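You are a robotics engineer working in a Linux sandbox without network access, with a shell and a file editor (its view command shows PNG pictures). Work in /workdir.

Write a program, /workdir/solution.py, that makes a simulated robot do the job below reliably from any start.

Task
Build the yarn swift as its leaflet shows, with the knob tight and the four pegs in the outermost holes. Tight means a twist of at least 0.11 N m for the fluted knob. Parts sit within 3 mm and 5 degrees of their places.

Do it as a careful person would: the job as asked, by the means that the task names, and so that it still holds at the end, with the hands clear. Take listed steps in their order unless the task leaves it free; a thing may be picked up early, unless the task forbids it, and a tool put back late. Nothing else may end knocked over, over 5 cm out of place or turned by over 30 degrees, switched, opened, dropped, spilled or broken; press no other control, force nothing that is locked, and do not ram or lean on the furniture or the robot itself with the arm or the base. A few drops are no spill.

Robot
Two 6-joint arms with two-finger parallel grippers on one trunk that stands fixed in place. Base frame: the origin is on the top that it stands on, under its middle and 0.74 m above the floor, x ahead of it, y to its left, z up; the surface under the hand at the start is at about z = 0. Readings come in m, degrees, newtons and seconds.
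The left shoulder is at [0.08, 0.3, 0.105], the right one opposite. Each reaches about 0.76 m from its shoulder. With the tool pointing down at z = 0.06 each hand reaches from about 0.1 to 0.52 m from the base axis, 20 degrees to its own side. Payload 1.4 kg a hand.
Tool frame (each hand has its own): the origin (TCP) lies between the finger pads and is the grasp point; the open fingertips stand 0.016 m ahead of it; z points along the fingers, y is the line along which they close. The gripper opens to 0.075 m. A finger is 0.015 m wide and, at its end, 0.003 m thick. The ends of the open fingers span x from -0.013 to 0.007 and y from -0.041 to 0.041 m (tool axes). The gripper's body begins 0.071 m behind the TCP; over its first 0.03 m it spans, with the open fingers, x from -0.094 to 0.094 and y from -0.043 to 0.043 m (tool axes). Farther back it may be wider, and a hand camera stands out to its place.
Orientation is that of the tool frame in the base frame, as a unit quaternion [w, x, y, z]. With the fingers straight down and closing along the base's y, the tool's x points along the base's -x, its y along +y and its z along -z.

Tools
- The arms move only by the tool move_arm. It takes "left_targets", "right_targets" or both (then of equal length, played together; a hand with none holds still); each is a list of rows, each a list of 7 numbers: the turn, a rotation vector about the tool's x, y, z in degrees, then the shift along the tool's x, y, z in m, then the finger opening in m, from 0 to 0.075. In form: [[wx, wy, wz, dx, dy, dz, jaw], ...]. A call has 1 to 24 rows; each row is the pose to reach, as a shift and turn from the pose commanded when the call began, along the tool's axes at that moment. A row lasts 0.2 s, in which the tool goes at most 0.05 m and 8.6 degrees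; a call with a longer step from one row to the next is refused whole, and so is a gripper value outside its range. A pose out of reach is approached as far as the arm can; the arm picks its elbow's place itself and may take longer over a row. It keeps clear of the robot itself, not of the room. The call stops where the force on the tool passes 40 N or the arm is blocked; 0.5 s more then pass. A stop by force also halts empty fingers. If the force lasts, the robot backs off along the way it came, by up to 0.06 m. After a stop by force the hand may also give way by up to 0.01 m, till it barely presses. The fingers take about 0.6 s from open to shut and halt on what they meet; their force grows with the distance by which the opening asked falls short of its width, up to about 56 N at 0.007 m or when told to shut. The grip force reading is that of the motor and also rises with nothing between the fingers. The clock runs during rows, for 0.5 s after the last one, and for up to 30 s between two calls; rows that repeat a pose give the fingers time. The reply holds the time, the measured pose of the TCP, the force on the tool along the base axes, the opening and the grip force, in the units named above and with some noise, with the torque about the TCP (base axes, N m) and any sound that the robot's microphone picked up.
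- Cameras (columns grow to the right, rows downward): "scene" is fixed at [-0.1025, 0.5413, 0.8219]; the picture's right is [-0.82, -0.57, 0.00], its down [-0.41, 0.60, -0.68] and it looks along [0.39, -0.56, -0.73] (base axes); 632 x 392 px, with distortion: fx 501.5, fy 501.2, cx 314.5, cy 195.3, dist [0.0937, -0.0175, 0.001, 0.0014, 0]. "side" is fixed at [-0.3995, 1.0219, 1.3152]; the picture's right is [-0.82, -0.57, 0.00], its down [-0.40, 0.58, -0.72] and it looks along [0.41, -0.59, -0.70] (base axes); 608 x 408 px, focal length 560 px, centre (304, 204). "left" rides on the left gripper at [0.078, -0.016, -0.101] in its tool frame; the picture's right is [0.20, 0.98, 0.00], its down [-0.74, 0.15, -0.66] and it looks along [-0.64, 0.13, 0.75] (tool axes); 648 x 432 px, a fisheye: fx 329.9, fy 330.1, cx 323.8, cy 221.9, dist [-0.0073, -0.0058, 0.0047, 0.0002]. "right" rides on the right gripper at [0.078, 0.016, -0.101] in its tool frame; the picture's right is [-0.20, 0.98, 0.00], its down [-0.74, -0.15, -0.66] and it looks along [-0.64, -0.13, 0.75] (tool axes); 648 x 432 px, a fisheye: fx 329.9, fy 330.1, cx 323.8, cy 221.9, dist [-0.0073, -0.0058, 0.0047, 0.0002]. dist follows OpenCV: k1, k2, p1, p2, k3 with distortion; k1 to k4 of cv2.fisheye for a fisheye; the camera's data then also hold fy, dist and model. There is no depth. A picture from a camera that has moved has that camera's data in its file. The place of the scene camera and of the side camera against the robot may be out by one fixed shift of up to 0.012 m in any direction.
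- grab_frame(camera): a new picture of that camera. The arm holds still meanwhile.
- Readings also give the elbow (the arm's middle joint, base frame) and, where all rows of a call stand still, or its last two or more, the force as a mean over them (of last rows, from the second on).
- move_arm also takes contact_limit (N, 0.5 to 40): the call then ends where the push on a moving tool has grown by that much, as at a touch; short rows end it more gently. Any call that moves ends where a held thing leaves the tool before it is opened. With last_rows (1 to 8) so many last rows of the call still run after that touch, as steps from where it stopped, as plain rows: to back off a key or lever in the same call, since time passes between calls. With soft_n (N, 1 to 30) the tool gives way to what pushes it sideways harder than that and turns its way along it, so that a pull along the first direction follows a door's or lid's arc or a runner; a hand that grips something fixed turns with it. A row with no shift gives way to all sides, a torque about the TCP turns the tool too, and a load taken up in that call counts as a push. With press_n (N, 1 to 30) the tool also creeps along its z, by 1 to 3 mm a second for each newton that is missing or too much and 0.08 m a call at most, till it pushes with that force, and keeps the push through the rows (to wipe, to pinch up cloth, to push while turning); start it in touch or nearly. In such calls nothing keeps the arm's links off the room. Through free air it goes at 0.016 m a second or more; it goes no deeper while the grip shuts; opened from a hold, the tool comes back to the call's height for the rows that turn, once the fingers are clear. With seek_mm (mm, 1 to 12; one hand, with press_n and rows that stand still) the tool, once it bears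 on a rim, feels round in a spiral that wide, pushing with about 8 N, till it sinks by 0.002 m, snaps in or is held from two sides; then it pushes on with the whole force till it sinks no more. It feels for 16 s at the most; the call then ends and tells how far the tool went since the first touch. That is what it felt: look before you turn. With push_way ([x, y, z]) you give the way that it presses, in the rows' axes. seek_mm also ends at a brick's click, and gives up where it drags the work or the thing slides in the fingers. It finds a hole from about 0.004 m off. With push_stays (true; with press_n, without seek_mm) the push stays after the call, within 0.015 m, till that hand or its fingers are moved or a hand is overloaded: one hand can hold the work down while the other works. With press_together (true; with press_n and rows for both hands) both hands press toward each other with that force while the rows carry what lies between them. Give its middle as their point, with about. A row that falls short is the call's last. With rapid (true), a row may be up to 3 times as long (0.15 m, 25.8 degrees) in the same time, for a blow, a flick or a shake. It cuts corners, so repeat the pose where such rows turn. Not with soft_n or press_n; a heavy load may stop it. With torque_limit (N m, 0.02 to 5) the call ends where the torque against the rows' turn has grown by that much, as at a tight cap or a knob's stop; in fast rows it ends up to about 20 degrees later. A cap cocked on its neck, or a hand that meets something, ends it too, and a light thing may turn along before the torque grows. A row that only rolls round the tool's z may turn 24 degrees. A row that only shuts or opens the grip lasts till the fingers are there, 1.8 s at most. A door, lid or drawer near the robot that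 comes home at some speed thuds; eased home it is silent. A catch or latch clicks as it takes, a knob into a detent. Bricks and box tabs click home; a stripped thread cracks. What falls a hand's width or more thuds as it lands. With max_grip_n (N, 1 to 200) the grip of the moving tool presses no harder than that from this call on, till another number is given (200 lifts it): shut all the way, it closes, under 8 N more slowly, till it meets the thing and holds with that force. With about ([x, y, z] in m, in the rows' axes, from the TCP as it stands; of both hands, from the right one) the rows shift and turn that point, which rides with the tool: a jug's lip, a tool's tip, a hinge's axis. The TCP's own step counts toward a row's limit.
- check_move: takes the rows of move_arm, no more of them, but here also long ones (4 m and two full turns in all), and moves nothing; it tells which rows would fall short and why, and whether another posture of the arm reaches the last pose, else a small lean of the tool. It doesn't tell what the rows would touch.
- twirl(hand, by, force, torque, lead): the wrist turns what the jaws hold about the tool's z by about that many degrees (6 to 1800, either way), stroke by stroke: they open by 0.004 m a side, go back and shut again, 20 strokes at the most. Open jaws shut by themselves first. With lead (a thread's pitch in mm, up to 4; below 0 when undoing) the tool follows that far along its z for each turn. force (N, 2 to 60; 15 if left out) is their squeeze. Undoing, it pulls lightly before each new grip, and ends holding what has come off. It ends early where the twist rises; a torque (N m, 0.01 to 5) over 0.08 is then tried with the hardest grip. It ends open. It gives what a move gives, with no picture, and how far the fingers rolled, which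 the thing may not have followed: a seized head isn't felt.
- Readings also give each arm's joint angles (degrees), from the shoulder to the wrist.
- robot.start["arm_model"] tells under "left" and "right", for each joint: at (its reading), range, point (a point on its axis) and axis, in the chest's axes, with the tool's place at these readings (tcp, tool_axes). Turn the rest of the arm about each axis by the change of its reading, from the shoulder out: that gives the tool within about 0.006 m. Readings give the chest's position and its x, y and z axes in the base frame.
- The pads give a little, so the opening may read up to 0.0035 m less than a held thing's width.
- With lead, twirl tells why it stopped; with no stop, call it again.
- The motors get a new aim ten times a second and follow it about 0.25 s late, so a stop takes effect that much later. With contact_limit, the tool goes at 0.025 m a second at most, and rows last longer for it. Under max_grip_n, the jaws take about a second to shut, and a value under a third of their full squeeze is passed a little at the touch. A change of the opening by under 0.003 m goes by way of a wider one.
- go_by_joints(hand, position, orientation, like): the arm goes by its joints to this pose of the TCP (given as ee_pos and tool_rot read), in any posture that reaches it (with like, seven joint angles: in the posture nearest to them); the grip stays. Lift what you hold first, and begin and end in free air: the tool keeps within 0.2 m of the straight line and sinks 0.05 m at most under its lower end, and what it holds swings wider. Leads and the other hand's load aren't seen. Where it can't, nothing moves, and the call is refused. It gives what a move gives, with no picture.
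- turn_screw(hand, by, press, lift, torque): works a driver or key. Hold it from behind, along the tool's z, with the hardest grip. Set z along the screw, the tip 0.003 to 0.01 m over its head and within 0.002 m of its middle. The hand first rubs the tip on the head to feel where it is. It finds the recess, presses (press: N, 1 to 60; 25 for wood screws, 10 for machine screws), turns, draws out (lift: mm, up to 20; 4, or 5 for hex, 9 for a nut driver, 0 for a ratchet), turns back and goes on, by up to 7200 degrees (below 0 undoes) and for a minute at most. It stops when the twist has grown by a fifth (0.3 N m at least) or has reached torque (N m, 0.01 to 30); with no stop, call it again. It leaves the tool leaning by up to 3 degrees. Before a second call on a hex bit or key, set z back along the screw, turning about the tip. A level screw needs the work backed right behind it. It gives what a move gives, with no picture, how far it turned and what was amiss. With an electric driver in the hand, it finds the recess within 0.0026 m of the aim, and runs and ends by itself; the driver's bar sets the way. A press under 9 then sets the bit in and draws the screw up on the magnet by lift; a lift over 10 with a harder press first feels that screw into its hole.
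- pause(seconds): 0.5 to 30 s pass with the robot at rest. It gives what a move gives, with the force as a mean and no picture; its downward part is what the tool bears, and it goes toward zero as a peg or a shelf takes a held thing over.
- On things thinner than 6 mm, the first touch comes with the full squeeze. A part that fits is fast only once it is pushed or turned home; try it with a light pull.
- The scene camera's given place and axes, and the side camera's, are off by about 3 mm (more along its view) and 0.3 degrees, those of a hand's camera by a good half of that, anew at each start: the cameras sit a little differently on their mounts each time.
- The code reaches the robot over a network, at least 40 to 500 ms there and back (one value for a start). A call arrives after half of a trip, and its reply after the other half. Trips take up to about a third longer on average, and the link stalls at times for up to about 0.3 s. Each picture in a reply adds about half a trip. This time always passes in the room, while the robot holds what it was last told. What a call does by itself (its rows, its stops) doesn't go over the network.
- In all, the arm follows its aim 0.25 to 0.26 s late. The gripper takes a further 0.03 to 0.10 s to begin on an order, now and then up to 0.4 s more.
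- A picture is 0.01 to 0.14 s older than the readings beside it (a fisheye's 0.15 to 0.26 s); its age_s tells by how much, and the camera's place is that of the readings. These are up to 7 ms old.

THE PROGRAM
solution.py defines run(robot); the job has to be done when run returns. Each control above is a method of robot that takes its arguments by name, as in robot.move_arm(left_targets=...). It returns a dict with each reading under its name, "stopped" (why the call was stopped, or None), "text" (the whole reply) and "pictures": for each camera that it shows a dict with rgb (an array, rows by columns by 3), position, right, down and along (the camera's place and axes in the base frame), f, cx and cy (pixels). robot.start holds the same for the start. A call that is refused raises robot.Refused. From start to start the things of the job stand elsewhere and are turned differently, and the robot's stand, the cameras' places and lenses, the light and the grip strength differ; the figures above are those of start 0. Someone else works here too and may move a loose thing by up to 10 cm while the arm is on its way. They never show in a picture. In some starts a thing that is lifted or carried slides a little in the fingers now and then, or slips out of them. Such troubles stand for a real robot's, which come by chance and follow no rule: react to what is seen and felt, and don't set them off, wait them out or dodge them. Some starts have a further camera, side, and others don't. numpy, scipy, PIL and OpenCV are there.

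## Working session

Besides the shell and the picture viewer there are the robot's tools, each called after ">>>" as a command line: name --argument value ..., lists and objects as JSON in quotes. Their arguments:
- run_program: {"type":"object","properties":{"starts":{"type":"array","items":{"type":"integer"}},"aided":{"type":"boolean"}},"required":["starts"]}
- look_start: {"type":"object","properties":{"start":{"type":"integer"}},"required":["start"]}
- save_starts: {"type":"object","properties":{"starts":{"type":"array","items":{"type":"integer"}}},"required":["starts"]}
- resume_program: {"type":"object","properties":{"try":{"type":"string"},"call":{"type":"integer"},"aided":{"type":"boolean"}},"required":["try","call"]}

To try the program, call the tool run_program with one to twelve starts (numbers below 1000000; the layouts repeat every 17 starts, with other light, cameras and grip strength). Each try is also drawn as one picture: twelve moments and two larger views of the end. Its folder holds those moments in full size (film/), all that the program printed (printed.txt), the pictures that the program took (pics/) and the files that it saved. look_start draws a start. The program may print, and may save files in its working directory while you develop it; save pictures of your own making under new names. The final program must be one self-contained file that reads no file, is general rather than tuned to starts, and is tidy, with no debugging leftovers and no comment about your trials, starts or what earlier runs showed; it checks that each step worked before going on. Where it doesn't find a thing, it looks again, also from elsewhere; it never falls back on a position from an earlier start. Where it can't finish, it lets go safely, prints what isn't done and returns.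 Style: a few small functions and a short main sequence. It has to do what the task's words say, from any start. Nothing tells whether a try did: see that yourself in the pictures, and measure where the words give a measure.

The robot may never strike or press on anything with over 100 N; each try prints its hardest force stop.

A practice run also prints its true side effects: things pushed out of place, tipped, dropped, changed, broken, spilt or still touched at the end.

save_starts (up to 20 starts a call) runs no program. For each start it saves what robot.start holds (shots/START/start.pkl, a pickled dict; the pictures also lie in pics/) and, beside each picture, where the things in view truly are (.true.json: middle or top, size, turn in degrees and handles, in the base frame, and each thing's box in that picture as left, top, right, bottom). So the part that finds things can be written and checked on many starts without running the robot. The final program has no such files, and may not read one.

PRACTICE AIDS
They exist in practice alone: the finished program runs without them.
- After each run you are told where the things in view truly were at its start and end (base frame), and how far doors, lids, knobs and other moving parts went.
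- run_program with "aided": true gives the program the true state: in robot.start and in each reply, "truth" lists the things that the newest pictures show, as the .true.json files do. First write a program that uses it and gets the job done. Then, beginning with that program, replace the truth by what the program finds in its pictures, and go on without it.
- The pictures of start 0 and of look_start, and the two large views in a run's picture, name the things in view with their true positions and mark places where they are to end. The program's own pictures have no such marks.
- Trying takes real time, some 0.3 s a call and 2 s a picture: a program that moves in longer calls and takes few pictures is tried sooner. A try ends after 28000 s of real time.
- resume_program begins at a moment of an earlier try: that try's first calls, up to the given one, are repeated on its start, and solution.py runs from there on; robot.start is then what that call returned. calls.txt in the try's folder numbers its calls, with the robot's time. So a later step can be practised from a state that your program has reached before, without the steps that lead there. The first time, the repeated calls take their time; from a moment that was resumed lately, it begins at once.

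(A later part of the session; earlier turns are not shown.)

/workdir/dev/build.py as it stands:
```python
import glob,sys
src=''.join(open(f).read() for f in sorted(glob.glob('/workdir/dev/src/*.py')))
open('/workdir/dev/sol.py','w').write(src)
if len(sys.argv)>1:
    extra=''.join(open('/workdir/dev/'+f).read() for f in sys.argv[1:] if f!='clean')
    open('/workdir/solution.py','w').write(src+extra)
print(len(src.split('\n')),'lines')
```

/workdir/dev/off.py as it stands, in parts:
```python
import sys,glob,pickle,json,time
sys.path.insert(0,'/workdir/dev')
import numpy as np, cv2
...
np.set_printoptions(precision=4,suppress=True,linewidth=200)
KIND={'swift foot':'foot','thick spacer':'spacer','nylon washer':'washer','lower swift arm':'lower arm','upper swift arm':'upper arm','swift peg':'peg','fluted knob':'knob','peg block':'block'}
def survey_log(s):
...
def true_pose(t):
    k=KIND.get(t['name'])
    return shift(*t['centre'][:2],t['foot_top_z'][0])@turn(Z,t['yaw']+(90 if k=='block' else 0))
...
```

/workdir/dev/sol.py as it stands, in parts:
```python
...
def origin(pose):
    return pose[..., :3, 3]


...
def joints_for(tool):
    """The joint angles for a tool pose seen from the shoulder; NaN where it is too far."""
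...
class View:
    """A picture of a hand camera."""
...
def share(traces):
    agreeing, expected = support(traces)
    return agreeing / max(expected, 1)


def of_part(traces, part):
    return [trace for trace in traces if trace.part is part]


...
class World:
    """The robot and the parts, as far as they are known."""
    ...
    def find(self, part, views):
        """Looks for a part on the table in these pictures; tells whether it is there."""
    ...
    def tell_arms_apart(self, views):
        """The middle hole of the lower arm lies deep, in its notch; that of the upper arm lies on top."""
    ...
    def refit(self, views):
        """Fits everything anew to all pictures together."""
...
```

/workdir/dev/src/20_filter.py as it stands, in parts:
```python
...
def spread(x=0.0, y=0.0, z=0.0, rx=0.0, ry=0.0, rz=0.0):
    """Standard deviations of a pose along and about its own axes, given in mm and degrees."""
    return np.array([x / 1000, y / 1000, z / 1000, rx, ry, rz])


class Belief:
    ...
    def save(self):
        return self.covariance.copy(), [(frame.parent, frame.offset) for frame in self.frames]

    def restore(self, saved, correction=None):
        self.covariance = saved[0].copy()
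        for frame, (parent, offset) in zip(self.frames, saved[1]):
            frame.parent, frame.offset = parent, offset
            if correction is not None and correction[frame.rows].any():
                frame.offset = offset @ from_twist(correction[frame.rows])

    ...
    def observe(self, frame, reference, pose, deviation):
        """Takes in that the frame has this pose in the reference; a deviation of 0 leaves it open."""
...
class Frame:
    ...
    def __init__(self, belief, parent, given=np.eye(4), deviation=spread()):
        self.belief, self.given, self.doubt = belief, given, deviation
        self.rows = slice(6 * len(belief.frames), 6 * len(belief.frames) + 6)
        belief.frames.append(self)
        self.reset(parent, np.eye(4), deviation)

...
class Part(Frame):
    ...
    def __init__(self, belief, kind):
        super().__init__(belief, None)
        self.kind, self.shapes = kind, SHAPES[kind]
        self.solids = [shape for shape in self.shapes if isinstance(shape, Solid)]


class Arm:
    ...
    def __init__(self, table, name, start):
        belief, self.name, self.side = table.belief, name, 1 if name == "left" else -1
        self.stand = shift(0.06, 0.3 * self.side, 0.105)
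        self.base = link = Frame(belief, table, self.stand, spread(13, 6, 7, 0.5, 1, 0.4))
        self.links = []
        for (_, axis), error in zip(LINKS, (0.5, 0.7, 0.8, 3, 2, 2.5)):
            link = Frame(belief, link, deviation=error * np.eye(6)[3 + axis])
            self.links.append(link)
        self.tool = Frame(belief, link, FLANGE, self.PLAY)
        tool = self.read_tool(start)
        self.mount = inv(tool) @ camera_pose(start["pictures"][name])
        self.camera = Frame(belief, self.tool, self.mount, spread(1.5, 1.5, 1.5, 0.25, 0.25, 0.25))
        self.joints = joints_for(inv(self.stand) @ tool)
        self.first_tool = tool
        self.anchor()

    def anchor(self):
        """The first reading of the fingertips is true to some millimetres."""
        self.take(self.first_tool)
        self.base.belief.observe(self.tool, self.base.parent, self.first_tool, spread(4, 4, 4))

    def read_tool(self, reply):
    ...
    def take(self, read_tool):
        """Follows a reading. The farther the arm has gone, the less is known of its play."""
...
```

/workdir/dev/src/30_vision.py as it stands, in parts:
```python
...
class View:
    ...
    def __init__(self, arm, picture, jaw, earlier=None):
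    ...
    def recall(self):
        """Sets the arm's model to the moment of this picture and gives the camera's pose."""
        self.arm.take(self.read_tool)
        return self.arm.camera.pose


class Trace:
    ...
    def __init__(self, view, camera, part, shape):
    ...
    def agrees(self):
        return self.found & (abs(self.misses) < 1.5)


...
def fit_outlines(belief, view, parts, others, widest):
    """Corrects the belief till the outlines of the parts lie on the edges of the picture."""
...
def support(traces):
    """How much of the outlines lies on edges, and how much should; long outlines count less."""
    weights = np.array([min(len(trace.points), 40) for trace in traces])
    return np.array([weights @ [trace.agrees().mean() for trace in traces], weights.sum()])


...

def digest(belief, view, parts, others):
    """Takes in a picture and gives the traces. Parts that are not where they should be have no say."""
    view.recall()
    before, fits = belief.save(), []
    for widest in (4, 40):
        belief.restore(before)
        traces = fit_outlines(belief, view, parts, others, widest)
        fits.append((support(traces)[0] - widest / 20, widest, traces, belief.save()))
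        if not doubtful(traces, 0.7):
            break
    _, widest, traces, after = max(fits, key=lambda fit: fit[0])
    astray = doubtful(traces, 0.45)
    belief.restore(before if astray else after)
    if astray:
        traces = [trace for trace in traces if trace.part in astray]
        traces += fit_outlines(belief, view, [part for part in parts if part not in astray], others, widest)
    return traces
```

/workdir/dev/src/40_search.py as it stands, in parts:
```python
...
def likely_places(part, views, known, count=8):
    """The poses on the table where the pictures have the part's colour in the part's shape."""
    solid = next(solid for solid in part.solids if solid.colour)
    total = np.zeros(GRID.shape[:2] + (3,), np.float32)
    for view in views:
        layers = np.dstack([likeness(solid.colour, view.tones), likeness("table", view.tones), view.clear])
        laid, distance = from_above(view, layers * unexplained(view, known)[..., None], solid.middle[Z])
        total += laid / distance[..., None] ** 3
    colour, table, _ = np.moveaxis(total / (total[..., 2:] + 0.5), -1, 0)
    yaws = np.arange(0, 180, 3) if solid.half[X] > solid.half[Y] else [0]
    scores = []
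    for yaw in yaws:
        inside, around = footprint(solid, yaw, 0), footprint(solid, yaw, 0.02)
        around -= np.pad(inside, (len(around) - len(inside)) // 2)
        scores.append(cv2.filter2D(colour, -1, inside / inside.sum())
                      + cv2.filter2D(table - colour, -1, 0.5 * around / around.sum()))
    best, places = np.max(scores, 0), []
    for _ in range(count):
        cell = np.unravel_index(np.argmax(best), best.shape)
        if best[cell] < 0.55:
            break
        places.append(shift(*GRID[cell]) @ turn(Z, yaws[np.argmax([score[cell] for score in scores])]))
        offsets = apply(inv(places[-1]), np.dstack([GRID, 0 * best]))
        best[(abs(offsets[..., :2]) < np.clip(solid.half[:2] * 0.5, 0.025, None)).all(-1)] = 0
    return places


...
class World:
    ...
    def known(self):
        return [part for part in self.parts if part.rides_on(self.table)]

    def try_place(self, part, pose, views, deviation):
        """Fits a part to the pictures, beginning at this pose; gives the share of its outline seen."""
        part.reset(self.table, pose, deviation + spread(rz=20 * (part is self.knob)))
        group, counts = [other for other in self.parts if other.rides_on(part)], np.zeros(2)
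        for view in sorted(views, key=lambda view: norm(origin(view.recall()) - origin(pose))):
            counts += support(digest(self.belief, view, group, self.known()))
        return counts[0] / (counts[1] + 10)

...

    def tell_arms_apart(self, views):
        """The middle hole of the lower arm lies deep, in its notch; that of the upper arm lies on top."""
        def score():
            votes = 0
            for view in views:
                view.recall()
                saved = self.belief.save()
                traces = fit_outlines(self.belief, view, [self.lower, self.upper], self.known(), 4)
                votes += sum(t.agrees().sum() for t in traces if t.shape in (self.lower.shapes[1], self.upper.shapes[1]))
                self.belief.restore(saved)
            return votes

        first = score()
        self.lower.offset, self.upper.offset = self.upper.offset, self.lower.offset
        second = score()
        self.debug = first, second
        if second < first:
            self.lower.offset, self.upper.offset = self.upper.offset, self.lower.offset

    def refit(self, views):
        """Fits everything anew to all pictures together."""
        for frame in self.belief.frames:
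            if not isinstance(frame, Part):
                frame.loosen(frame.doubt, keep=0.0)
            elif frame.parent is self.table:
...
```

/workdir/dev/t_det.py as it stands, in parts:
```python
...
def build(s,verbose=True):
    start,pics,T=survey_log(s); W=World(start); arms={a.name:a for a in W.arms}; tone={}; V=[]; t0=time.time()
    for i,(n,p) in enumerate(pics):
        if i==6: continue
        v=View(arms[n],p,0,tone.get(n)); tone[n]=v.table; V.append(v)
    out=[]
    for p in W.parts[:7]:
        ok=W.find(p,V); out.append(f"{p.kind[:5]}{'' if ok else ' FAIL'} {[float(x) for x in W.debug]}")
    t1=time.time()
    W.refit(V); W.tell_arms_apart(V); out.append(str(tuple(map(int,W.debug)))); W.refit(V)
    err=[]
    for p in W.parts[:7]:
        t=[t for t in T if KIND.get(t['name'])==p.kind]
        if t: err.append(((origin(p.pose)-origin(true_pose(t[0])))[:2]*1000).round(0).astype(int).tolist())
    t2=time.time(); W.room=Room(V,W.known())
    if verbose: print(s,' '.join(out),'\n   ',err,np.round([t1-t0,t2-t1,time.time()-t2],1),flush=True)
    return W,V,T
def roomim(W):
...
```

View /workdir/start0/pics/000_scene.png

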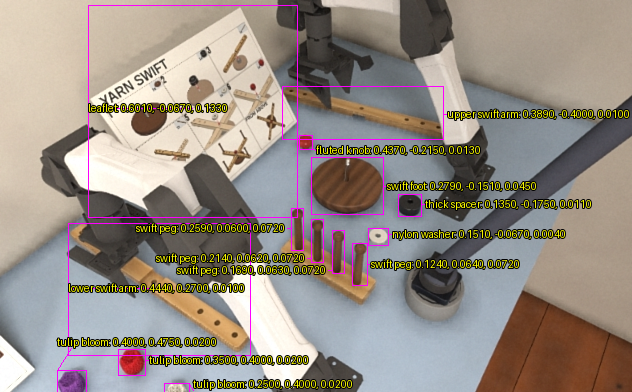

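```bash
cd /workdir/dev; python build.py; cat > t_al.py <<'EOF'
import sys; sys.path.insert(0,'/workdir/dev')
from off import *
import sol
s=int(sys.argv[1])
start,pics,T=survey_log(s); W=World(start); arms={a.name:a for a in W.arms}; tone={}; V=[]
for i,(n,p) in enumerate(pics):
    if i==6: continue
    v=View(arms[n],p,0,tone.get(n)); tone[n]=v.table; V.append(v)
bars=[true_pose(t) for t in T if 'swift arm' in t['name']]
def e(p):
    d=[origin(inv(b)@p.pose) for b in bars]
    return (min(d,key=norm)*1000).round(0)[:2]
od=sol.digest
def dg(b,v,parts,others):
    r=od(b,v,parts,others)
    if any('arm' in p.kind for p in parts): print('   view',V.index(v),[(p.kind,e(p),round(share(of_part(r,p)),2),len(of_part(r,p))) for p in parts if 'arm' in p.kind and of_part(r,p)])
    return r
sol.digest=dg
for p in W.parts[:7]:
    ok=W.find(p,V); print(p.kind,W.debug)
print('refit'); W.refit(V)
EOF
export OMP_NUM_THREADS=1 OPENBLAS_NUM_THREADS=1; python t_al.py 20 > /tmp/a20.txt & python t_al.py 22 > /tmp/a22.txt; wait; cat /tmp/a20.txt /tmp/a22.txt | cut -c1-170 | grep -v '\[\]$'
```

```text
952 lines
foot [np.float64(0.91)]
   view 1 [('lower arm', array([-1., -2.]), np.float64(0.91), 8)]
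   view 2 [('lower arm', array([-1., -1.]), np.float64(0.84), 8)]
   view 0 [('lower arm', array([-2.,  0.]), np.float64(0.83), 8)]
   view 3 [('lower arm', array([-2.,  1.]), np.float64(0.8), 6)]
   view 4 [('lower arm', array([-2., -0.]), np.float64(0.83), 8)]
   view 8 [('lower arm', array([-2., -0.]), np.float64(0.59), 3)]
   view 9 [('lower arm', array([-2., -1.]), np.float64(0.58), 4)]
   view 7 [('lower arm', array([-2., -1.]), np.float64(0.73), 2)]
   view 6 [('lower arm', array([ 0., -2.]), np.float64(0.74), 5)]
   view 8 [('lower arm', array([ 0., -1.]), np.float64(0.99), 4)]
   view 7 [('lower arm', array([-0., -1.]), np.float64(0.78), 3)]
   view 10 [('lower arm', array([-0., -1.]), np.float64(1.0), 1)]
   view 9 [('lower arm', array([-0., -1.]), np.float64(0.85), 7)]
   view 3 [('lower arm', array([-1., -1.]), np.float64(0.64), 6)]
   view 5 [('lower arm', array([-0., -0.]), np.float64(0.62), 5)]
   view 4 [('lower arm', array([-0., -0.]), np.float64(0.77), 5)]
   view 2 [('lower arm', array([-0., -0.]), np.float64(0.67), 5)]
   view 1 [('lower arm', array([119.,  -1.]), np.float64(0.38), 8)]
   view 2 [('lower arm', array([118.,  -0.]), np.float64(0.57), 6)]
   view 3 [('lower arm', array([118.,  -0.]), np.float64(0.23), 8)]
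   view 0 [('lower arm', array([116.,   0.]), np.float64(0.65), 6)]
   view 4 [('lower arm', array([116.,   0.]), np.float64(0.36), 7)]
   view 8 [('lower arm', array([115.,   0.]), np.float64(0.72), 2)]
   view 9 [('lower arm', array([115.,   0.]), np.float64(0.31), 5)]
   view 7 [('lower arm', array([115.,   0.]), np.float64(0.67), 1)]
   view 6 [('lower arm', array([112.,  -1.]), np.float64(0.36), 8)]
   view 8 [('lower arm', array([114.,  -3.]), np.float64(0.55), 3)]
   view 7 [('lower arm', array([115.,  -2.]), np.float64(0.53), 4)]
   view 10 [('lower arm', array([114.,  -2.]), np.float64(0.73), 2)]
   view 9 [('lower arm', array([114.,  -2.]), np.float64(0.45), 8)]
   view 3 [('lower arm', array([114.,  -2.]), np.float64(0.5), 7)]
   view 5 [('lower arm', array([115.,  -2.]), np.float64(0.64), 5)]
   view 4 [('lower arm', array([115.,  -2.]), np.float64(0.61), 5)]
   view 2 [('lower arm', array([115.,  -2.]), np.float64(0.63), 5)]
   view 1 [('lower arm', array([-107.,   -1.]), np.float64(0.45), 8)]
   view 2 [('lower arm', array([-106.,    0.]), np.float64(0.48), 8)]
   view 0 [('lower arm', array([-105.,    0.]), np.float64(0.47), 7)]
   view 3 [('lower arm', array([-105.,    0.]), np.float64(0.44), 5)]
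   view 4 [('lower arm', array([-105.,    1.]), np.float64(0.51), 6)]
   view 8 [('lower arm', array([-105.,    1.]), np.float64(0.41), 3)]
   view 9 [('lower arm', array([-106.,    4.]), np.float64(0.62), 2)]
   view 8 [('lower arm', array([-115.,   -0.]), np.float64(1.0), 2)]
   view 6 [('lower arm', array([-116.,    0.]), np.float64(0.63), 4)]
   view 10 [('lower arm', array([-116.,   -0.]), np.float64(1.0), 1)]
   view 7 [('lower arm', array([-114.,    1.]), np.float64(0.67), 4)]
   view 9 [('lower arm', array([-113.,    0.]), np.float64(0.77), 5)]
   view 3 [('lower arm', array([-113.,   -0.]), np.float64(0.6), 5)]
   view 5 [('lower arm', array([-113.,   -0.]), np.float64(0.6), 4)]
   view 4 [('lower arm', array([-113.,   -0.]), np.float64(0.32), 8)]
   view 2 [('lower arm', array([-113.,   -0.]), np.float64(0.6), 5)]
   view 0 [('lower arm', array([  29., -530.]), np.float64(0.3), 5)]
   view 1 [('lower arm', array([  28., -531.]), np.float64(0.49), 3)]
   view 2 [('lower arm', array([  28., -531.]), np.float64(0.0), 1)]
   view 1 [('lower arm', array([230.,  -2.]), np.float64(0.33), 5)]
   view 2 [('lower arm', array([230.,  -2.]), np.float64(0.45), 5)]
   view 3 [('lower arm', array([230.,  -2.]), np.float64(0.22), 6)]
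   view 0 [('lower arm', array([235.,  -2.]), np.float64(0.67), 4)]
   view 4 [('lower arm', array([235.,  -2.]), np.float64(0.43), 5)]
   view 8 [('lower arm', array([232.,  -2.]), np.float64(0.59), 4)]
   view 9 [('lower arm', array([232.,  -2.]), np.float64(0.16), 7)]
   view 7 [('lower arm', array([232.,  -2.]), np.float64(0.58), 2)]
lower arm [np.float64(0.78), np.float64(0.77), np.float64(0.43), np.float64(0.52), np.float64(0.46), np.float64(0.65), np.float64(0.31), np.float64(0.39)]
   view 6 [('upper arm', array([ 0., -1.]), np.float64(0.87), 5)]
   view 8 [('upper arm', array([-0., -1.]), np.float64(0.99), 4)]
   view 7 [('upper arm', array([-1., -1.]), np.float64(0.92), 3)]
   view 10 [('upper arm', array([-1., -1.]), np.float64(1.0), 1)]
   view 9 [('upper arm', array([-1., -1.]), np.float64(0.94), 7)]
   view 3 [('upper arm', array([-1., -0.]), np.float64(0.58), 6)]
   view 5 [('upper arm', array([-1., -1.]), np.float64(0.71), 5)]
   view 4 [('upper arm', array([-1., -1.]), np.float64(0.82), 5)]
   view 2 [('upper arm', array([-1., -0.]), np.float64(0.64), 6)]
   view 6 [('upper arm', array([108.,  -1.]), np.float64(0.41), 8)]
   view 8 [('upper arm', array([82., -2.]), np.float64(0.68), 3)]
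   view 7 [('upper arm', array([81., -0.]), np.float64(0.62), 4)]
   view 10 [('upper arm', array([81., -0.]), np.float64(0.73), 3)]
   view 9 [('upper arm', array([81., -0.]), np.float64(0.49), 8)]
   view 3 [('upper arm', array([81., -1.]), np.float64(0.45), 8)]
   view 5 [('upper arm', array([81., -1.]), np.float64(0.58), 5)]
   view 4 [('upper arm', array([81., -1.]), np.float64(0.62), 5)]
   view 2 [('upper arm', array([81., -0.]), np.float64(0.64), 5)]
   view 8 [('upper arm', array([-120.,   -1.]), np.float64(1.0), 2)]
   view 6 [('upper arm', array([-120.,   -1.]), np.float64(0.64), 4)]
   view 10 [('upper arm', array([-121.,   -1.]), np.float64(1.0), 1)]
   view 7 [('upper arm', array([-121.,   -0.]), np.float64(0.82), 4)]
   view 9 [('upper arm', array([-121.,   -0.]), np.float64(0.77), 5)]
   view 3 [('upper arm', array([-121.,   -0.]), np.float64(0.61), 5)]
   view 5 [('upper arm', array([-121.,   -0.]), np.float64(0.66), 4)]
   view 4 [('upper arm', array([-121.,   -0.]), np.float64(0.36), 8)]
   view 2 [('upper arm', array([-121.,   -0.]), np.float64(0.6), 5)]
   view 0 [('upper arm', array([  29., -530.]), np.float64(0.29), 5)]
   view 1 [('upper arm', array([  25., -537.]), np.float64(0.5), 3)]
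   view 2 [('upper arm', array([  25., -537.]), np.float64(0.0), 1)]
   view 10 [('upper arm', array([-458.,  175.]), np.float64(0.19), 7)]
   view 5 [('upper arm', array([-458.,  175.]), np.float64(0.1), 8)]
   view 3 [('upper arm', array([297., 147.]), np.float64(0.25), 2)]
   view 1 [('upper arm', array([297., 147.]), np.float64(0.22), 4)]
   view 5 [('upper arm', array([297., 147.]), np.float64(0.07), 6)]
   view 2 [('upper arm', array([297., 147.]), np.float64(0.21), 5)]
   view 4 [('upper arm', array([297., 147.]), np.float64(0.22), 5)]
   view 0 [('upper arm', array([297., 147.]), np.float64(0.17), 3)]
   view 10 [('upper arm', array([297., 147.]), np.float64(0.32), 5)]
   view 8 [('upper arm', array([297., 147.]), np.float64(0.22), 5)]
   view 9 [('upper arm', array([297., 147.]), np.float64(0.11), 8)]
   view 7 [('upper arm', array([297., 147.]), np.float64(0.26), 5)]
   view 8 [('upper arm', array([-240.,   -0.]), np.float64(0.81), 3)]
   view 10 [('upper arm', array([-240.,   -0.]), np.float64(0.36), 3)]
   view 6 [('upper arm', array([-240.,   -1.]), np.float64(0.51), 3)]
   view 9 [('upper arm', array([-240.,   -0.]), np.float64(0.67), 4)]
   view 7 [('upper arm', array([-240.,   -0.]), np.float64(0.63), 4)]
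   view 5 [('upper arm', array([-240.,   -0.]), np.float64(0.36), 3)]
   view 3 [('upper arm', array([-240.,    0.]), np.float64(0.67), 4)]
   view 4 [('upper arm', array([-240.,    0.]), np.float64(0.33), 6)]
   view 2 [('upper arm', array([-240.,    0.]), np.float64(0.68), 4)]
   view 6 [('upper arm', array([220.,  -1.]), np.float64(0.22), 8)]
   view 7 [('upper arm', array([203.,  -0.]), np.float64(0.53), 3)]
   view 10 [('upper arm', array([200.,  -2.]), np.float64(0.55), 1)]
   view 9 [('upper arm', array([200.,  -2.]), np.float64(0.45), 8)]
   view 3 [('upper arm', array([202.,  -1.]), np.float64(0.47), 5)]
   view 5 [('upper arm', array([202.,  -0.]), np.float64(0.5), 5)]
   view 4 [('upper arm', array([201.,  -1.]), np.float64(0.56), 4)]
   view 2 [('upper arm', array([202.,  -0.]), np.float64(0.59), 5)]
upper arm [np.float64(0.82), np.float64(0.56), np.float64(0.68), np.float64(0.32), np.float64(0.13), np.float64(0.19), np.float64(0.55), np.float64(0.45)]
block [np.float64(0.96)]
spacer [np.float64(0.94)]
washer [np.float64(0.9)]
knob [np.float64(0.94)]
refit
   view 0 [('lower arm', array([-0., -0.]), np.float64(0.83), 8)]
   view 1 [('lower arm', array([0., 2.]), np.float64(0.88), 8)]
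   view 2 [('lower arm', array([1., 1.]), np.float64(0.84), 8), ('upper arm', array([-1., -4.]), np.float64(0.75), 4)]
   view 3 [('lower arm', array([0., 2.]), np.float64(0.81), 6), ('upper arm', array([-3., -2.]), np.float64(0.76), 6)]
   view 4 [('lower arm', array([1., 1.]), np.float64(0.81), 8), ('upper arm', array([-2., -2.]), np.float64(0.82), 5)]
   view 5 [('upper arm', array([-2., -3.]), np.float64(0.69), 5)]
   view 6 [('upper arm', array([-0., -3.]), np.float64(0.87), 5)]
   view 7 [('lower arm', array([ 2., -0.]), np.float64(0.73), 2), ('upper arm', array([-1., -1.]), np.float64(0.92), 3)]
   view 8 [('lower arm', array([2., 0.]), np.float64(0.88), 2), ('upper arm', array([-1., -2.]), np.float64(0.99), 4)]
   view 9 [('lower arm', array([2., 1.]), np.float64(0.88), 2), ('upper arm', array([-1., -2.]), np.float64(0.94), 7)]
   view 10 [('upper arm', array([-1., -1.]), np.float64(1.0), 1)]
foot [np.float64(0.88)]
   view 3 [('lower arm', array([-1.,  2.]), np.float64(1.0), 4)]
   view 1 [('lower arm', array([1., 2.]), np.float64(1.0), 4)]
   view 5 [('lower arm', array([1., 2.]), np.float64(1.0), 4)]
   view 2 [('lower arm', array([1., 2.]), np.float64(1.0), 3)]
   view 4 [('lower arm', array([1., 2.]), np.float64(1.0), 4)]
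   view 0 [('lower arm', array([1., 1.]), np.float64(1.0), 2)]
   view 10 [('lower arm', array([1., 1.]), np.float64(0.0), 2)]
   view 9 [('lower arm', array([0., 1.]), np.float64(0.62), 8)]
lower arm [np.float64(0.86)]
   view 6 [('upper arm', array([3., 5.]), np.float64(0.98), 6)]
   view 8 [('upper arm', array([3., 4.]), np.float64(1.0), 4)]
   view 7 [('upper arm', array([4., 4.]), np.float64(0.95), 6)]
   view 10 [('upper arm', array([3., 4.]), np.float64(1.0), 1)]
   view 9 [('upper arm', array([3., 3.]), np.float64(0.86), 8)]
   view 3 [('upper arm', array([3., 3.]), np.float64(0.16), 7)]
   view 5 [('upper arm', array([2., 3.]), np.float64(0.72), 5)]
   view 4 [('upper arm', array([2., 3.]), np.float64(0.7), 4)]
   view 2 [('upper arm', array([2., 3.]), np.float64(0.77), 5)]
   view 6 [('upper arm', array([-110.,    9.]), np.float64(0.42), 6)]
   view 7 [('upper arm', array([-110.,    9.]), np.float64(0.34), 5)]
   view 8 [('upper arm', array([-110.,    9.]), np.float64(0.32), 5)]
   view 9 [('upper arm', array([-110.,    9.]), np.float64(0.41), 7)]
   view 3 [('upper arm', array([-113.,   28.]), np.float64(0.62), 5)]
   view 5 [('upper arm', array([-112.,   26.]), np.float64(0.63), 4)]
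   view 4 [('upper arm', array([-112.,   23.]), np.float64(0.54), 4)]
   view 2 [('upper arm', array([-113.,   24.]), np.float64(0.64), 5)]
   view 6 [('upper arm', array([3., 3.]), np.float64(0.98), 6)]
   view 8 [('upper arm', array([3., 2.]), np.float64(1.0), 4)]
   view 7 [('upper arm', array([4., 2.]), np.float64(0.95), 6)]
   view 10 [('upper arm', array([3., 2.]), np.float64(1.0), 1)]
   view 9 [('upper arm', array([3., 1.]), np.float64(0.86), 8)]
   view 3 [('upper arm', array([3., 1.]), np.float64(0.28), 7)]
   view 5 [('upper arm', array([2., 1.]), np.float64(0.73), 5)]
   view 4 [('upper arm', array([2., 1.]), np.float64(0.7), 4)]
   view 2 [('upper arm', array([2., 1.]), np.float64(0.78), 5)]
   view 6 [('upper arm', array([-141.,  -16.]), np.float64(0.41), 6)]
   view 7 [('upper arm', array([-141.,  -16.]), np.float64(0.35), 6)]
   view 8 [('upper arm', array([-141.,  -16.]), np.float64(0.29), 5)]
   view 9 [('upper arm', array([-141.,  -16.]), np.float64(0.45), 6)]
   view 3 [('upper arm', array([-151.,   14.]), np.float64(0.58), 5)]
   view 5 [('upper arm', array([-151.,   13.]), np.float64(0.62), 3)]
   view 4 [('upper arm', array([-151.,   11.]), np.float64(0.64), 3)]
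   view 2 [('upper arm', array([-149.,   12.]), np.float64(0.69), 4)]
   view 6 [('upper arm', array([121.,   7.]), np.float64(0.67), 5)]
   view 8 [('upper arm', array([119.,   7.]), np.float64(0.5), 2)]
   view 7 [('upper arm', array([119.,   7.]), np.float64(0.37), 6)]
   view 10 [('upper arm', array([119.,   7.]), np.float64(0.23), 3)]
   view 9 [('upper arm', array([119.,   7.]), np.float64(0.6), 5)]
   view 3 [('upper arm', array([118.,   8.]), np.float64(0.6), 5)]
   view 5 [('upper arm', array([118.,   8.]), np.float64(0.62), 4)]
   view 4 [('upper arm', array([117.,   8.]), np.float64(0.48), 4)]
   view 2 [('upper arm', array([117.,   8.]), np.float64(0.45), 8)]
   view 3 [('upper arm', array([ 31., -78.]), np.float64(0.1), 8)]
   view 1 [('upper arm', array([ 31., -78.]), np.float64(0.27), 4)]
   view 5 [('upper arm', array([ 31., -78.]), np.float64(0.07), 5)]
   view 2 [('upper arm', array([ 31., -78.]), np.float64(0.21), 5)]
   view 4 [('upper arm', array([ 31., -78.]), np.float64(0.07), 8)]
   view 0 [('upper arm', array([ 15., -72.]), np.float64(0.55), 2)]
   view 8 [('upper arm', array([ 15., -72.]), np.float64(0.14), 4)]
   view 9 [('upper arm', array([ 15., -72.]), np.float64(0.18), 8)]
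   view 5 [('upper arm', array([-158., -115.]), np.float64(0.2), 5)]
   view 3 [('upper arm', array([-158., -115.]), np.float64(0.21), 4)]
   view 4 [('upper arm', array([-158., -115.]), np.float64(0.13), 8)]
   view 8 [('upper arm', array([-158., -115.]), np.float64(0.38), 5)]
   view 10 [('upper arm', array([-158., -115.]), np.float64(0.0), 4)]
   view 9 [('upper arm', array([-158., -115.]), np.float64(0.15), 5)]
   view 2 [('upper arm', array([-176., -136.]), np.float64(0.53), 3)]
   view 7 [('upper arm', array([-177., -137.]), np.float64(0.77), 2)]
   view 3 [('upper arm', array([-141., -137.]), np.float64(0.19), 5)]
   view 5 [('upper arm', array([-141., -137.]), np.float64(0.11), 5)]
   view 4 [('upper arm', array([-141., -137.]), np.float64(0.11), 8)]
   view 8 [('upper arm', array([-141., -137.]), np.float64(0.34), 4)]
   view 10 [('upper arm', array([-141., -137.]), np.float64(0.0), 4)]
   view 9 [('upper arm', array([-141., -137.]), np.float64(0.27), 5)]
   view 2 [('upper arm', array([-141., -137.]), np.float64(0.37), 3)]
   view 7 [('upper arm', array([-149., -133.]), np.float64(0.54), 3)]
upper arm [np.float64(0.77), np.float64(0.47), np.float64(0.79), np.float64(0.47), np.float64(0.5), np.float64(0.16), np.float64(0.24), np.float64(0.2)]
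block [np.float64(0.93)]
spacer [np.float64(0.96)]
washer [np.float64(0.89)]
knob [np.float64(0.85)]
refit
   view 0 [('lower arm', array([-2.,  3.]), np.float64(1.0), 2)]
   view 1 [('lower arm', array([3., 3.]), np.float64(1.0), 4)]
   view 2 [('lower arm', array([-2.,  1.]), np.float64(1.0), 3), ('upper arm', array([-29.,   5.]), np.float64(0.72), 5)]
   view 3 [('lower arm', array([-2.,  1.]), np.float64(1.0), 4), ('upper arm', array([-28.,   3.]), np.float64(0.6), 6)]
   view 4 [('lower arm', array([-1.,  1.]), np.float64(1.0), 4), ('upper arm', array([-33.,   5.]), np.float64(0.57), 5)]
   view 5 [('lower arm', array([-1.,  1.]), np.float64(1.0), 4), ('upper arm', array([-33.,   5.]), np.float64(0.71), 4)]
   view 6 [('upper arm', array([-36.,   4.]), np.float64(0.76), 6)]
   view 7 [('upper arm', array([-38.,   2.]), np.float64(0.68), 6)]
   view 8 [('upper arm', array([-38.,   2.]), np.float64(0.69), 4)]
   view 9 [('lower arm', array([-0.,  4.]), np.float64(0.77), 5), ('upper arm', array([-37.,   2.]), np.float64(0.61), 8)]
   view 10 [('lower arm', array([-0.,  4.]), np.float64(0.0), 2), ('upper arm', array([-37.,   2.]), np.float64(0.83), 1)]
```

```bash
cd /workdir/dev; python - <<'EOF'
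import re
p='src/30_vision.py'; s=open(p).read()
s=s.replace('def digest(belief, view, parts, others):','def digest(belief, view, parts, others, windows=(4, 40)):').replace('for widest in (4, 40):','for widest in windows:')
open(p,'w').write(s)
p='src/40_search.py'; s=open(p).read()
s=s.replace('''        for view in views:
            digest(self.belief, view, self.known(), self.known())''','''        for view in views:
            digest(self.belief, view, self.known(), self.known(), windows=(5,))''')
s=s.replace('''        for view in sorted(views, key=lambda view: norm(origin(view.recall()) - origin(pose))):
            counts += support(digest(self.belief, view, group, self.known()))
        return counts[0] / (counts[1] + 10)''','''        distances = np.array([norm(origin(view.recall()) - origin(pose)) for view in views])
        for k in np.argsort(distances):
            weight = (distances.min() / distances[k]) ** 2
            counts += weight * support(digest(self.belief, views[k], group, self.known()))
        return counts[0] / (counts[1] + 5)''')
open(p,'w').write(s)
p='t_det.py'; s=open(p).read()
s=s.replace('''{[float(x) for x in W.debug]}''','''{' '.join(str(int(100*x)) for x in W.debug[:4])} |''')
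open(p,'w').write(s)
EOF
python build.py; export OMP_NUM_THREADS=1 OPENBLAS_NUM_THREADS=1; python t_det.py "range(17,26)" /tmp/ra.png > /tmp/a.txt & python t_det.py "range(26,34)" /tmp/rb.png > /tmp/b.txt; wait; cat /tmp/a.txt /tmp/b.txt | cut -c1-200
```

```text
954 lines
17 foot 89 | lower 90 | upper 18 94 | block 95 | space 72 51 32 37 | washe 97 | knob 90 | (66, 9) 
    [[0, 0], [-2, 0], [0, 0], [-1, 0], [-1, -1], [-1, 0], [-1, 0]] [12.8  7.4  0.8]
18 foot 91 | lower 94 | upper 94 | block 95 | space 87 | washe 93 | knob 96 | (82, 6) 
    [[-2, -1], [-2, 0], [-2, 0], [-2, -1], [-2, 0], [-2, 1], [-2, 0]] [9.7 6.2 0.8]
19 foot 89 | lower 86 | upper 81 49 53 47 | block 95 | space 97 | washe 93 | knob 97 | (36, 60) 
    [[0, 0], [-3, -1], [7, -3], [-2, -1], [0, 0], [-1, 0], [-1, 0]] [20.5  7.4  0.8]
20 foot 92 | lower 82 81 42 51 | upper 87 | block 95 | space 96 | washe 91 | knob 95 | (16, 2) 
    [[-2, 0], [-1, -1], [37, -3], [-2, 1], [-3, 1], [-2, 1], [-2, 0]] [19.   8.3  0.7]
21 foot 96 | lower 78 44 43 84 | upper 87 | block 96 | space 98 | washe 96 | knob 93 | (101, 6) 
    [[2, -1], [2, -2], [-1, -2], [2, -2], [0, -2], [0, -2], [0, -3]] [18.9  7.7  0.7]
22 foot 89 | lower 95 | upper 83 42 85 41 | block 93 | space 97 | washe 92 | knob 82 32 | (6, 0) 
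    [[-1, 2], [-3, 2], [-41, -47], [-1, 2], [0, 3], [-1, 4], [0, 4]] [25.5  9.   0.9]
23 foot 97 | lower 89 | upper 89 | block 89 | space 91 | washe 85 32 27 20 | knob 97 | (105, 13) 
    [[0, 1], [-3, 1], [0, -1], [-1, 1], [-1, 0], [0, 0], [-1, -1]] [16.5  8.2  0.9]
24 foot 95 | lower 95 | upper 95 | block 94 | space 93 | washe 95 | knob 96 | (79, 2) 
    [[0, 0], [-1, 0], [0, 0], [-1, -1], [0, -1], [-1, -1], [-1, 0]] [9.7 8.8 0.8]
25 foot 93 | lower 90 | upper 94 | block 94 | space 86 | washe 89 | knob 97 | (78, 8) 
    [[-2, 2], [-2, 1], [-2, 2], [-1, 1], [-2, 2], [-2, 2], [-2, 3]] [10.5  6.9  0.5]
26 foot 90 | lower 84 89 | upper 94 | block 96 | space 91 | washe 97 | knob 93 | (80, 8) 
    [[0, -2], [0, -3], [-1, -2], [0, -2], [1, -1], [1, -2], [1, -1]] [11.6  7.1  0.8]
27 foot 94 | lower 87 | upper 79 48 61 44 | block 91 | space 93 | washe 86 | knob 96 | (14, 78) 
    [[-4, 2], [-5, 2], [-3, 1], [-4, 2], [-3, 2], [-3, 3], [-4, 1]] [19.6  7.8  0.8]
28 foot 96 | lower 93 | upper 94 | block 95 | space 81 45 46 12 | washe 97 | knob 70 72 62 95 | (71, 11) 
    [[-1, 0], [-2, -2], [-1, -1], [-2, -1], [-1, -1], [-1, -1], [-2, -1]] [14.   8.5  0.8]
29 foot 93 | lower 84 85 41 42 | upper 77 47 42 39 | block 91 | space 87 | washe 91 | knob 94 | (7, 79) 
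    [[2, -1], [1, 0], [1, -2], [2, -1], [1, -1], [1, -1], [1, 0]] [28.5  8.8  0.8]
30 foot 89 | lower 87 | upper 94 | block 95 | space 77 53 45 44 | washe 95 | knob 96 | (62, 3) 
    [[0, 0], [-2, -1], [-1, 0], [-1, -1], [-1, -1], [-1, 0], [-1, 0]] [14.6 11.   0.7]
31 foot 90 | lower 90 | upper 18 95 | block 13 17 95 | space 77 45 7 14 | washe 89 | knob 96 | (74, 5) 
    [[-3, -1], [-2, -2], [-4, -2], [-2, -1], [-3, -1], [-4, -2], [-4, -1]] [19.5  8.4  0.7]
32 foot 96 | lower 88 | upper 90 | block 96 | space 93 | washe 98 | knob 96 | (3, 69) 
    [[-6, 6], [-8, 8], [-4, 8], [-7, 8], [-5, 6], [-4, 7], [-4, 8]] [10.6  9.3  0.7]
33 foot 84 27 26 86 | lower 85 90 | upper 94 | block 94 | space 51 93 | washe 92 | knob 96 | (78, 11) 
    [[0, -1], [0, -2], [0, -1], [0, -2], [0, -1], [0, 0], [0, 0]] [14.8  8.1  0.8]
```

```bash
cd /workdir/dev; cat > t_al.py <<'EOF'
import sys; sys.path.insert(0,'/workdir/dev')
from off import *
import sol
s=int(sys.argv[1])
start,pics,T=survey_log(s); W=World(start); arms={a.name:a for a in W.arms}; tone={}; V=[]
for i,(n,p) in enumerate(pics):
    if i==6: continue
    v=View(arms[n],p,0,tone.get(n)); tone[n]=v.table; V.append(v)
print([(t['name'][:5],t['centre'],t['yaw']) for t in T if 'swift arm' in t['name']])
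bars=[true_pose(t) for t in T if 'swift arm' in t['name']]
def e(p):
    d=[origin(inv(b)@p.pose) for b in bars]
    return (min(d,key=norm)*1000).round(0)[:2].astype(int).tolist()
for p in W.parts[:7]:
    ok=W.find(p,V)
    if p.kind!='foot': print(p.kind,e(W.lower),e(W.upper),end='; ')
od=sol.digest
def dg(b,v,parts,others,**k):
    r=od(b,v,parts,others,**k); p=W.upper
    if of_part(r,p): print(V.index(v),e(p),'%.2f'%share(of_part(r,p)),end=' | ')
    return r
sol.digest=dg
print('\nrefit'); W.refit(V); W.tell_arms_apart(V); print('\n',W.debug); W.refit(V); print()
EOF
export OMP_NUM_THREADS=1 OPENBLAS_NUM_THREADS=1; python t_al.py 20 > /tmp/a20.txt & python t_al.py 22 > /tmp/a22.txt; wait; cat /tmp/a20.txt /tmp/a22.txt
```

```text
[('lower', [0.5, 0.386, 0.01], -167.0), ('upper', [0.356, -0.223, 0.01], -2.0)]
lower arm [-2, -1] [-364, 210]; upper arm [-1, 1] [-1, 0]; block [0, 0] [-1, 0]; spacer [0, 0] [-1, 0]; washer [0, 0] [-1, 0]; knob [0, 0] [-1, 0]; 
refit
2 [13, -4] 0.65 | 3 [16, -3] 0.57 | 4 [15, -3] 0.56 | 5 [15, -3] 0.62 | 6 [15, -3] 0.39 | 7 [18, -2] 0.48 | 8 [18, -2] 0.42 | 9 [19, -2] 0.46 | 10 [19, -2] 1.00 | 
 (np.int64(16), np.int64(2))
2 [38, -4] 0.65 | 3 [39, -3] 0.49 | 4 [40, -3] 0.59 | 5 [41, -4] 0.57 | 6 [40, -4] 0.50 | 7 [37, -2] 0.67 | 8 [36, -2] 0.77 | 9 [37, -2] 0.66 | 10 [37, -2] 0.91 | 
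[('lower', [0.139, 0.237, 0.01], 45.0), ('upper', [0.488, -0.244, 0.01], 51.0)]
lower arm [0, 1] [-266, -69]; upper arm [1, 1] [2, 1]; block [1, 1] [1, 0]; spacer [1, 1] [0, 0]; washer [1, 1] [0, 0]; knob [1, 1] [-1, 0]; 
refit
2 [-20, 7] 0.65 | 3 [-21, 5] 0.59 | 4 [-27, 6] 0.54 | 5 [-32, 4] 0.69 | 6 [-36, 4] 0.76 | 7 [-37, 3] 0.68 | 8 [-37, 2] 0.68 | 9 [-37, 2] 0.61 | 10 [-37, 2] 0.83 | 
 (np.int64(6), np.int64(0))
2 [-53, 6] 0.63 | 3 [-55, 2] 0.60 | 4 [-59, 4] 0.64 | 5 [-59, 4] 0.62 | 6 [-62, 4] 0.42 | 7 [-63, 3] 0.39 | 8 [-63, 2] 0.42 | 9 [-63, 2] 0.40 | 
```

```bash
cd /workdir/dev; python - <<'EOF'
p='src/30_vision.py'; s=open(p).read()
s=s.replace('def digest(belief, view, parts, others, windows=(4, 40)):','def digest(belief, view, parts, others):').replace('for widest in windows:','for widest in (4, 40):')
open(p,'w').write(s)
p='src/40_search.py'; s=open(p).read()
i=s.index('    def tell_arms_apart')
s=s[:i]+'''    def tell_arms_apart(self, views):
        """The middle hole of the lower arm lies deep, in its notch; that of the upper arm lies on top."""
        def votes():
            count, holes = 0, (self.lower.shapes[1], self.upper.shapes[1])
            for view in views:
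                view.recall()
                saved = self.belief.save()
                traces = fit_outlines(self.belief, view, [self.lower, self.upper], self.known(), 4)
                count += sum(trace.agrees().sum() for trace in traces if trace.shape in holes)
                self.belief.restore(saved)
            return count

        def swap():
            self.lower, self.upper = self.upper, self.lower
            self.lower.become("lower arm")
            self.upper.become("upper arm")

        first = votes()
        swap()
        second = votes()
        self.debug = first, second
        if second < first:
            swap()
'''
open(p,'w').write(s)
p='src/20_filter.py'; s=open(p).read()
s=s.replace('''        super().__init__(belief, None)
        self.kind, self.shapes''','''        super().__init__(belief, None)
        self.become(kind)

    def become(self, kind):
        self.kind, self.shapes''')
s=s.replace('''        self.joints = joints_for(inv(self.stand) @ tool)
        self.first_tool = tool
        self.anchor()

    def anchor(self):
        """The first reading of the fingertips is true to some millimetres."""
        self.take(self.first_tool)
        self.base.belief.observe(self.tool, self.base.parent, self.first_tool, spread(4, 4, 4))
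''','''        self.joints = joints_for(inv(self.stand) @ tool)
        self.take(tool)
        belief.observe(self.tool, table, tool, spread(4, 4, 4))
''')
s=s.replace('self.belief, self.given, self.doubt = belief, given, deviation','self.belief, self.given = belief, given')
open(p,'w').write(s)
p='t_det.py'; s=open(p).read()
s=s.replace("W.refit(V); W.tell_arms_apart(V); out.append(str(tuple(map(int,W.debug)))); W.refit(V)","W.tell_arms_apart(V); out.append(str(tuple(map(int,W.debug))))")
s=s.replace("""{' '.join(str(int(100*x)) for x in W.debug[:4])} |""","""{int(100*max(W.debug))}""")
s=s.replace("' '.join(out),'\\n   ',err","' '.join(out),' '.join('%d,%d'%tuple(x) for x in err)")
open(p,'w').write(s)
EOF
python build.py; export OMP_NUM_THREADS=1 OPENBLAS_NUM_THREADS=1; python t_det.py "range(17,26)" /tmp/ra.png > /tmp/a.txt & python t_det.py "range(26,34)" /tmp/rb.png > /tmp/b.txt; wait; cat /tmp/a.txt /tmp/b.txt | cut -c1-200
```

```text
945 lines
17 foot 89 lower 90 upper 94 block 95 space 72 washe 97 knob 90 (66, 9) -1,1 -3,1 -3,0 -3,1 -2,0 -3,1 -3,1 [14.8  1.9  0.9]
18 foot 91 lower 94 upper 94 block 95 space 87 washe 93 knob 96 (82, 5) -1,-2 -2,-1 -2,-1 -2,-1 -2,-1 -2,1 -2,-1 [10.7  1.6  0.8]
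19 foot 89 lower 86 upper 81 block 95 space 97 washe 93 knob 97 (8, 85) -2,1 -2,1 -2,0 -3,0 -3,1 -3,1 -3,1 [18.1  1.4  0.7]
20 foot 92 lower 82 upper 87 block 95 space 96 washe 91 knob 95 (54, 2) -1,0 0,0 -1,0 -2,1 -2,1 -2,1 -1,1 [19.1  2.3  0.8]
21 foot 96 lower 84 upper 87 block 96 space 98 washe 96 knob 93 (101, 5) 1,-1 1,-1 -1,-1 1,-2 0,-1 0,-2 0,-2 [21.7  2.4  0.8]
22 foot 89 lower 95 upper 85 block 93 space 97 washe 92 knob 82 (26, 0) 0,0 0,1 0,-1 0,0 0,0 -2,0 -1,1 [24.   1.9  0.8]
23 foot 97 lower 89 upper 89 block 89 space 91 washe 85 knob 97 (105, 12) -1,2 -4,2 -1,0 -3,3 -3,2 -2,2 -3,0 [15.7  1.7  0.8]
24 foot 95 lower 95 upper 95 block 94 space 93 washe 95 knob 96 (79, 2) -2,-1 -2,0 -3,-1 -3,-1 -3,-2 -4,-1 -4,0 [10.6  2.   0.8]
25 foot 93 lower 90 upper 94 block 94 space 86 washe 89 knob 97 (78, 8) -3,2 -3,1 -3,2 -3,1 -3,2 -3,1 -4,2 [10.2  2.1  0.8]
26 foot 90 lower 89 upper 94 block 96 space 91 washe 97 knob 93 (80, 8) 0,-2 0,-4 -2,-3 -1,-3 0,-2 -1,-3 -1,-2 [11.2  2.   0.9]
27 foot 94 lower 87 upper 79 block 91 space 93 washe 86 knob 96 (14, 64) -5,2 -1,3 -10,0 -7,2 -3,2 -5,2 -4,3 [21.1  1.9  0.8]
28 foot 96 lower 93 upper 94 block 95 space 81 washe 97 knob 95 (71, 11) -1,0 -2,-1 0,0 -3,-1 -1,0 -1,0 -2,0 [13.4  1.6  0.6]
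29 foot 93 lower 85 upper 77 block 91 space 87 washe 91 knob 94 (6, 78) 2,0 -2,0 2,2 1,0 0,2 -1,1 0,2 [30.1  2.3  0.9]
30 foot 89 lower 87 upper 94 block 95 space 77 washe 95 knob 96 (62, 3) 0,-1 -2,0 -2,0 -1,0 -2,-1 -2,0 -2,0 [14.1  2.   0.8]
31 foot 90 lower 90 upper 95 block 95 space 77 washe 89 knob 96 (74, 5) -2,0 -1,-1 -2,-1 -1,-1 -2,0 -3,-1 -4,0 [15.8  2.   0.9]
32 foot 96 lower 88 upper 90 block 96 space 93 washe 98 knob 96 (3, 67) -8,2 -6,4 -9,3 -9,4 -8,3 -7,4 -7,4 [10.2  2.2  0.8]
33 foot 86 lower 90 upper 94 block 94 space 93 washe 92 knob 96 (78, 10) 0,-2 1,-2 0,-1 0,-2 0,-2 0,-1 0,-1 [12.4  1.8  0.8]
```

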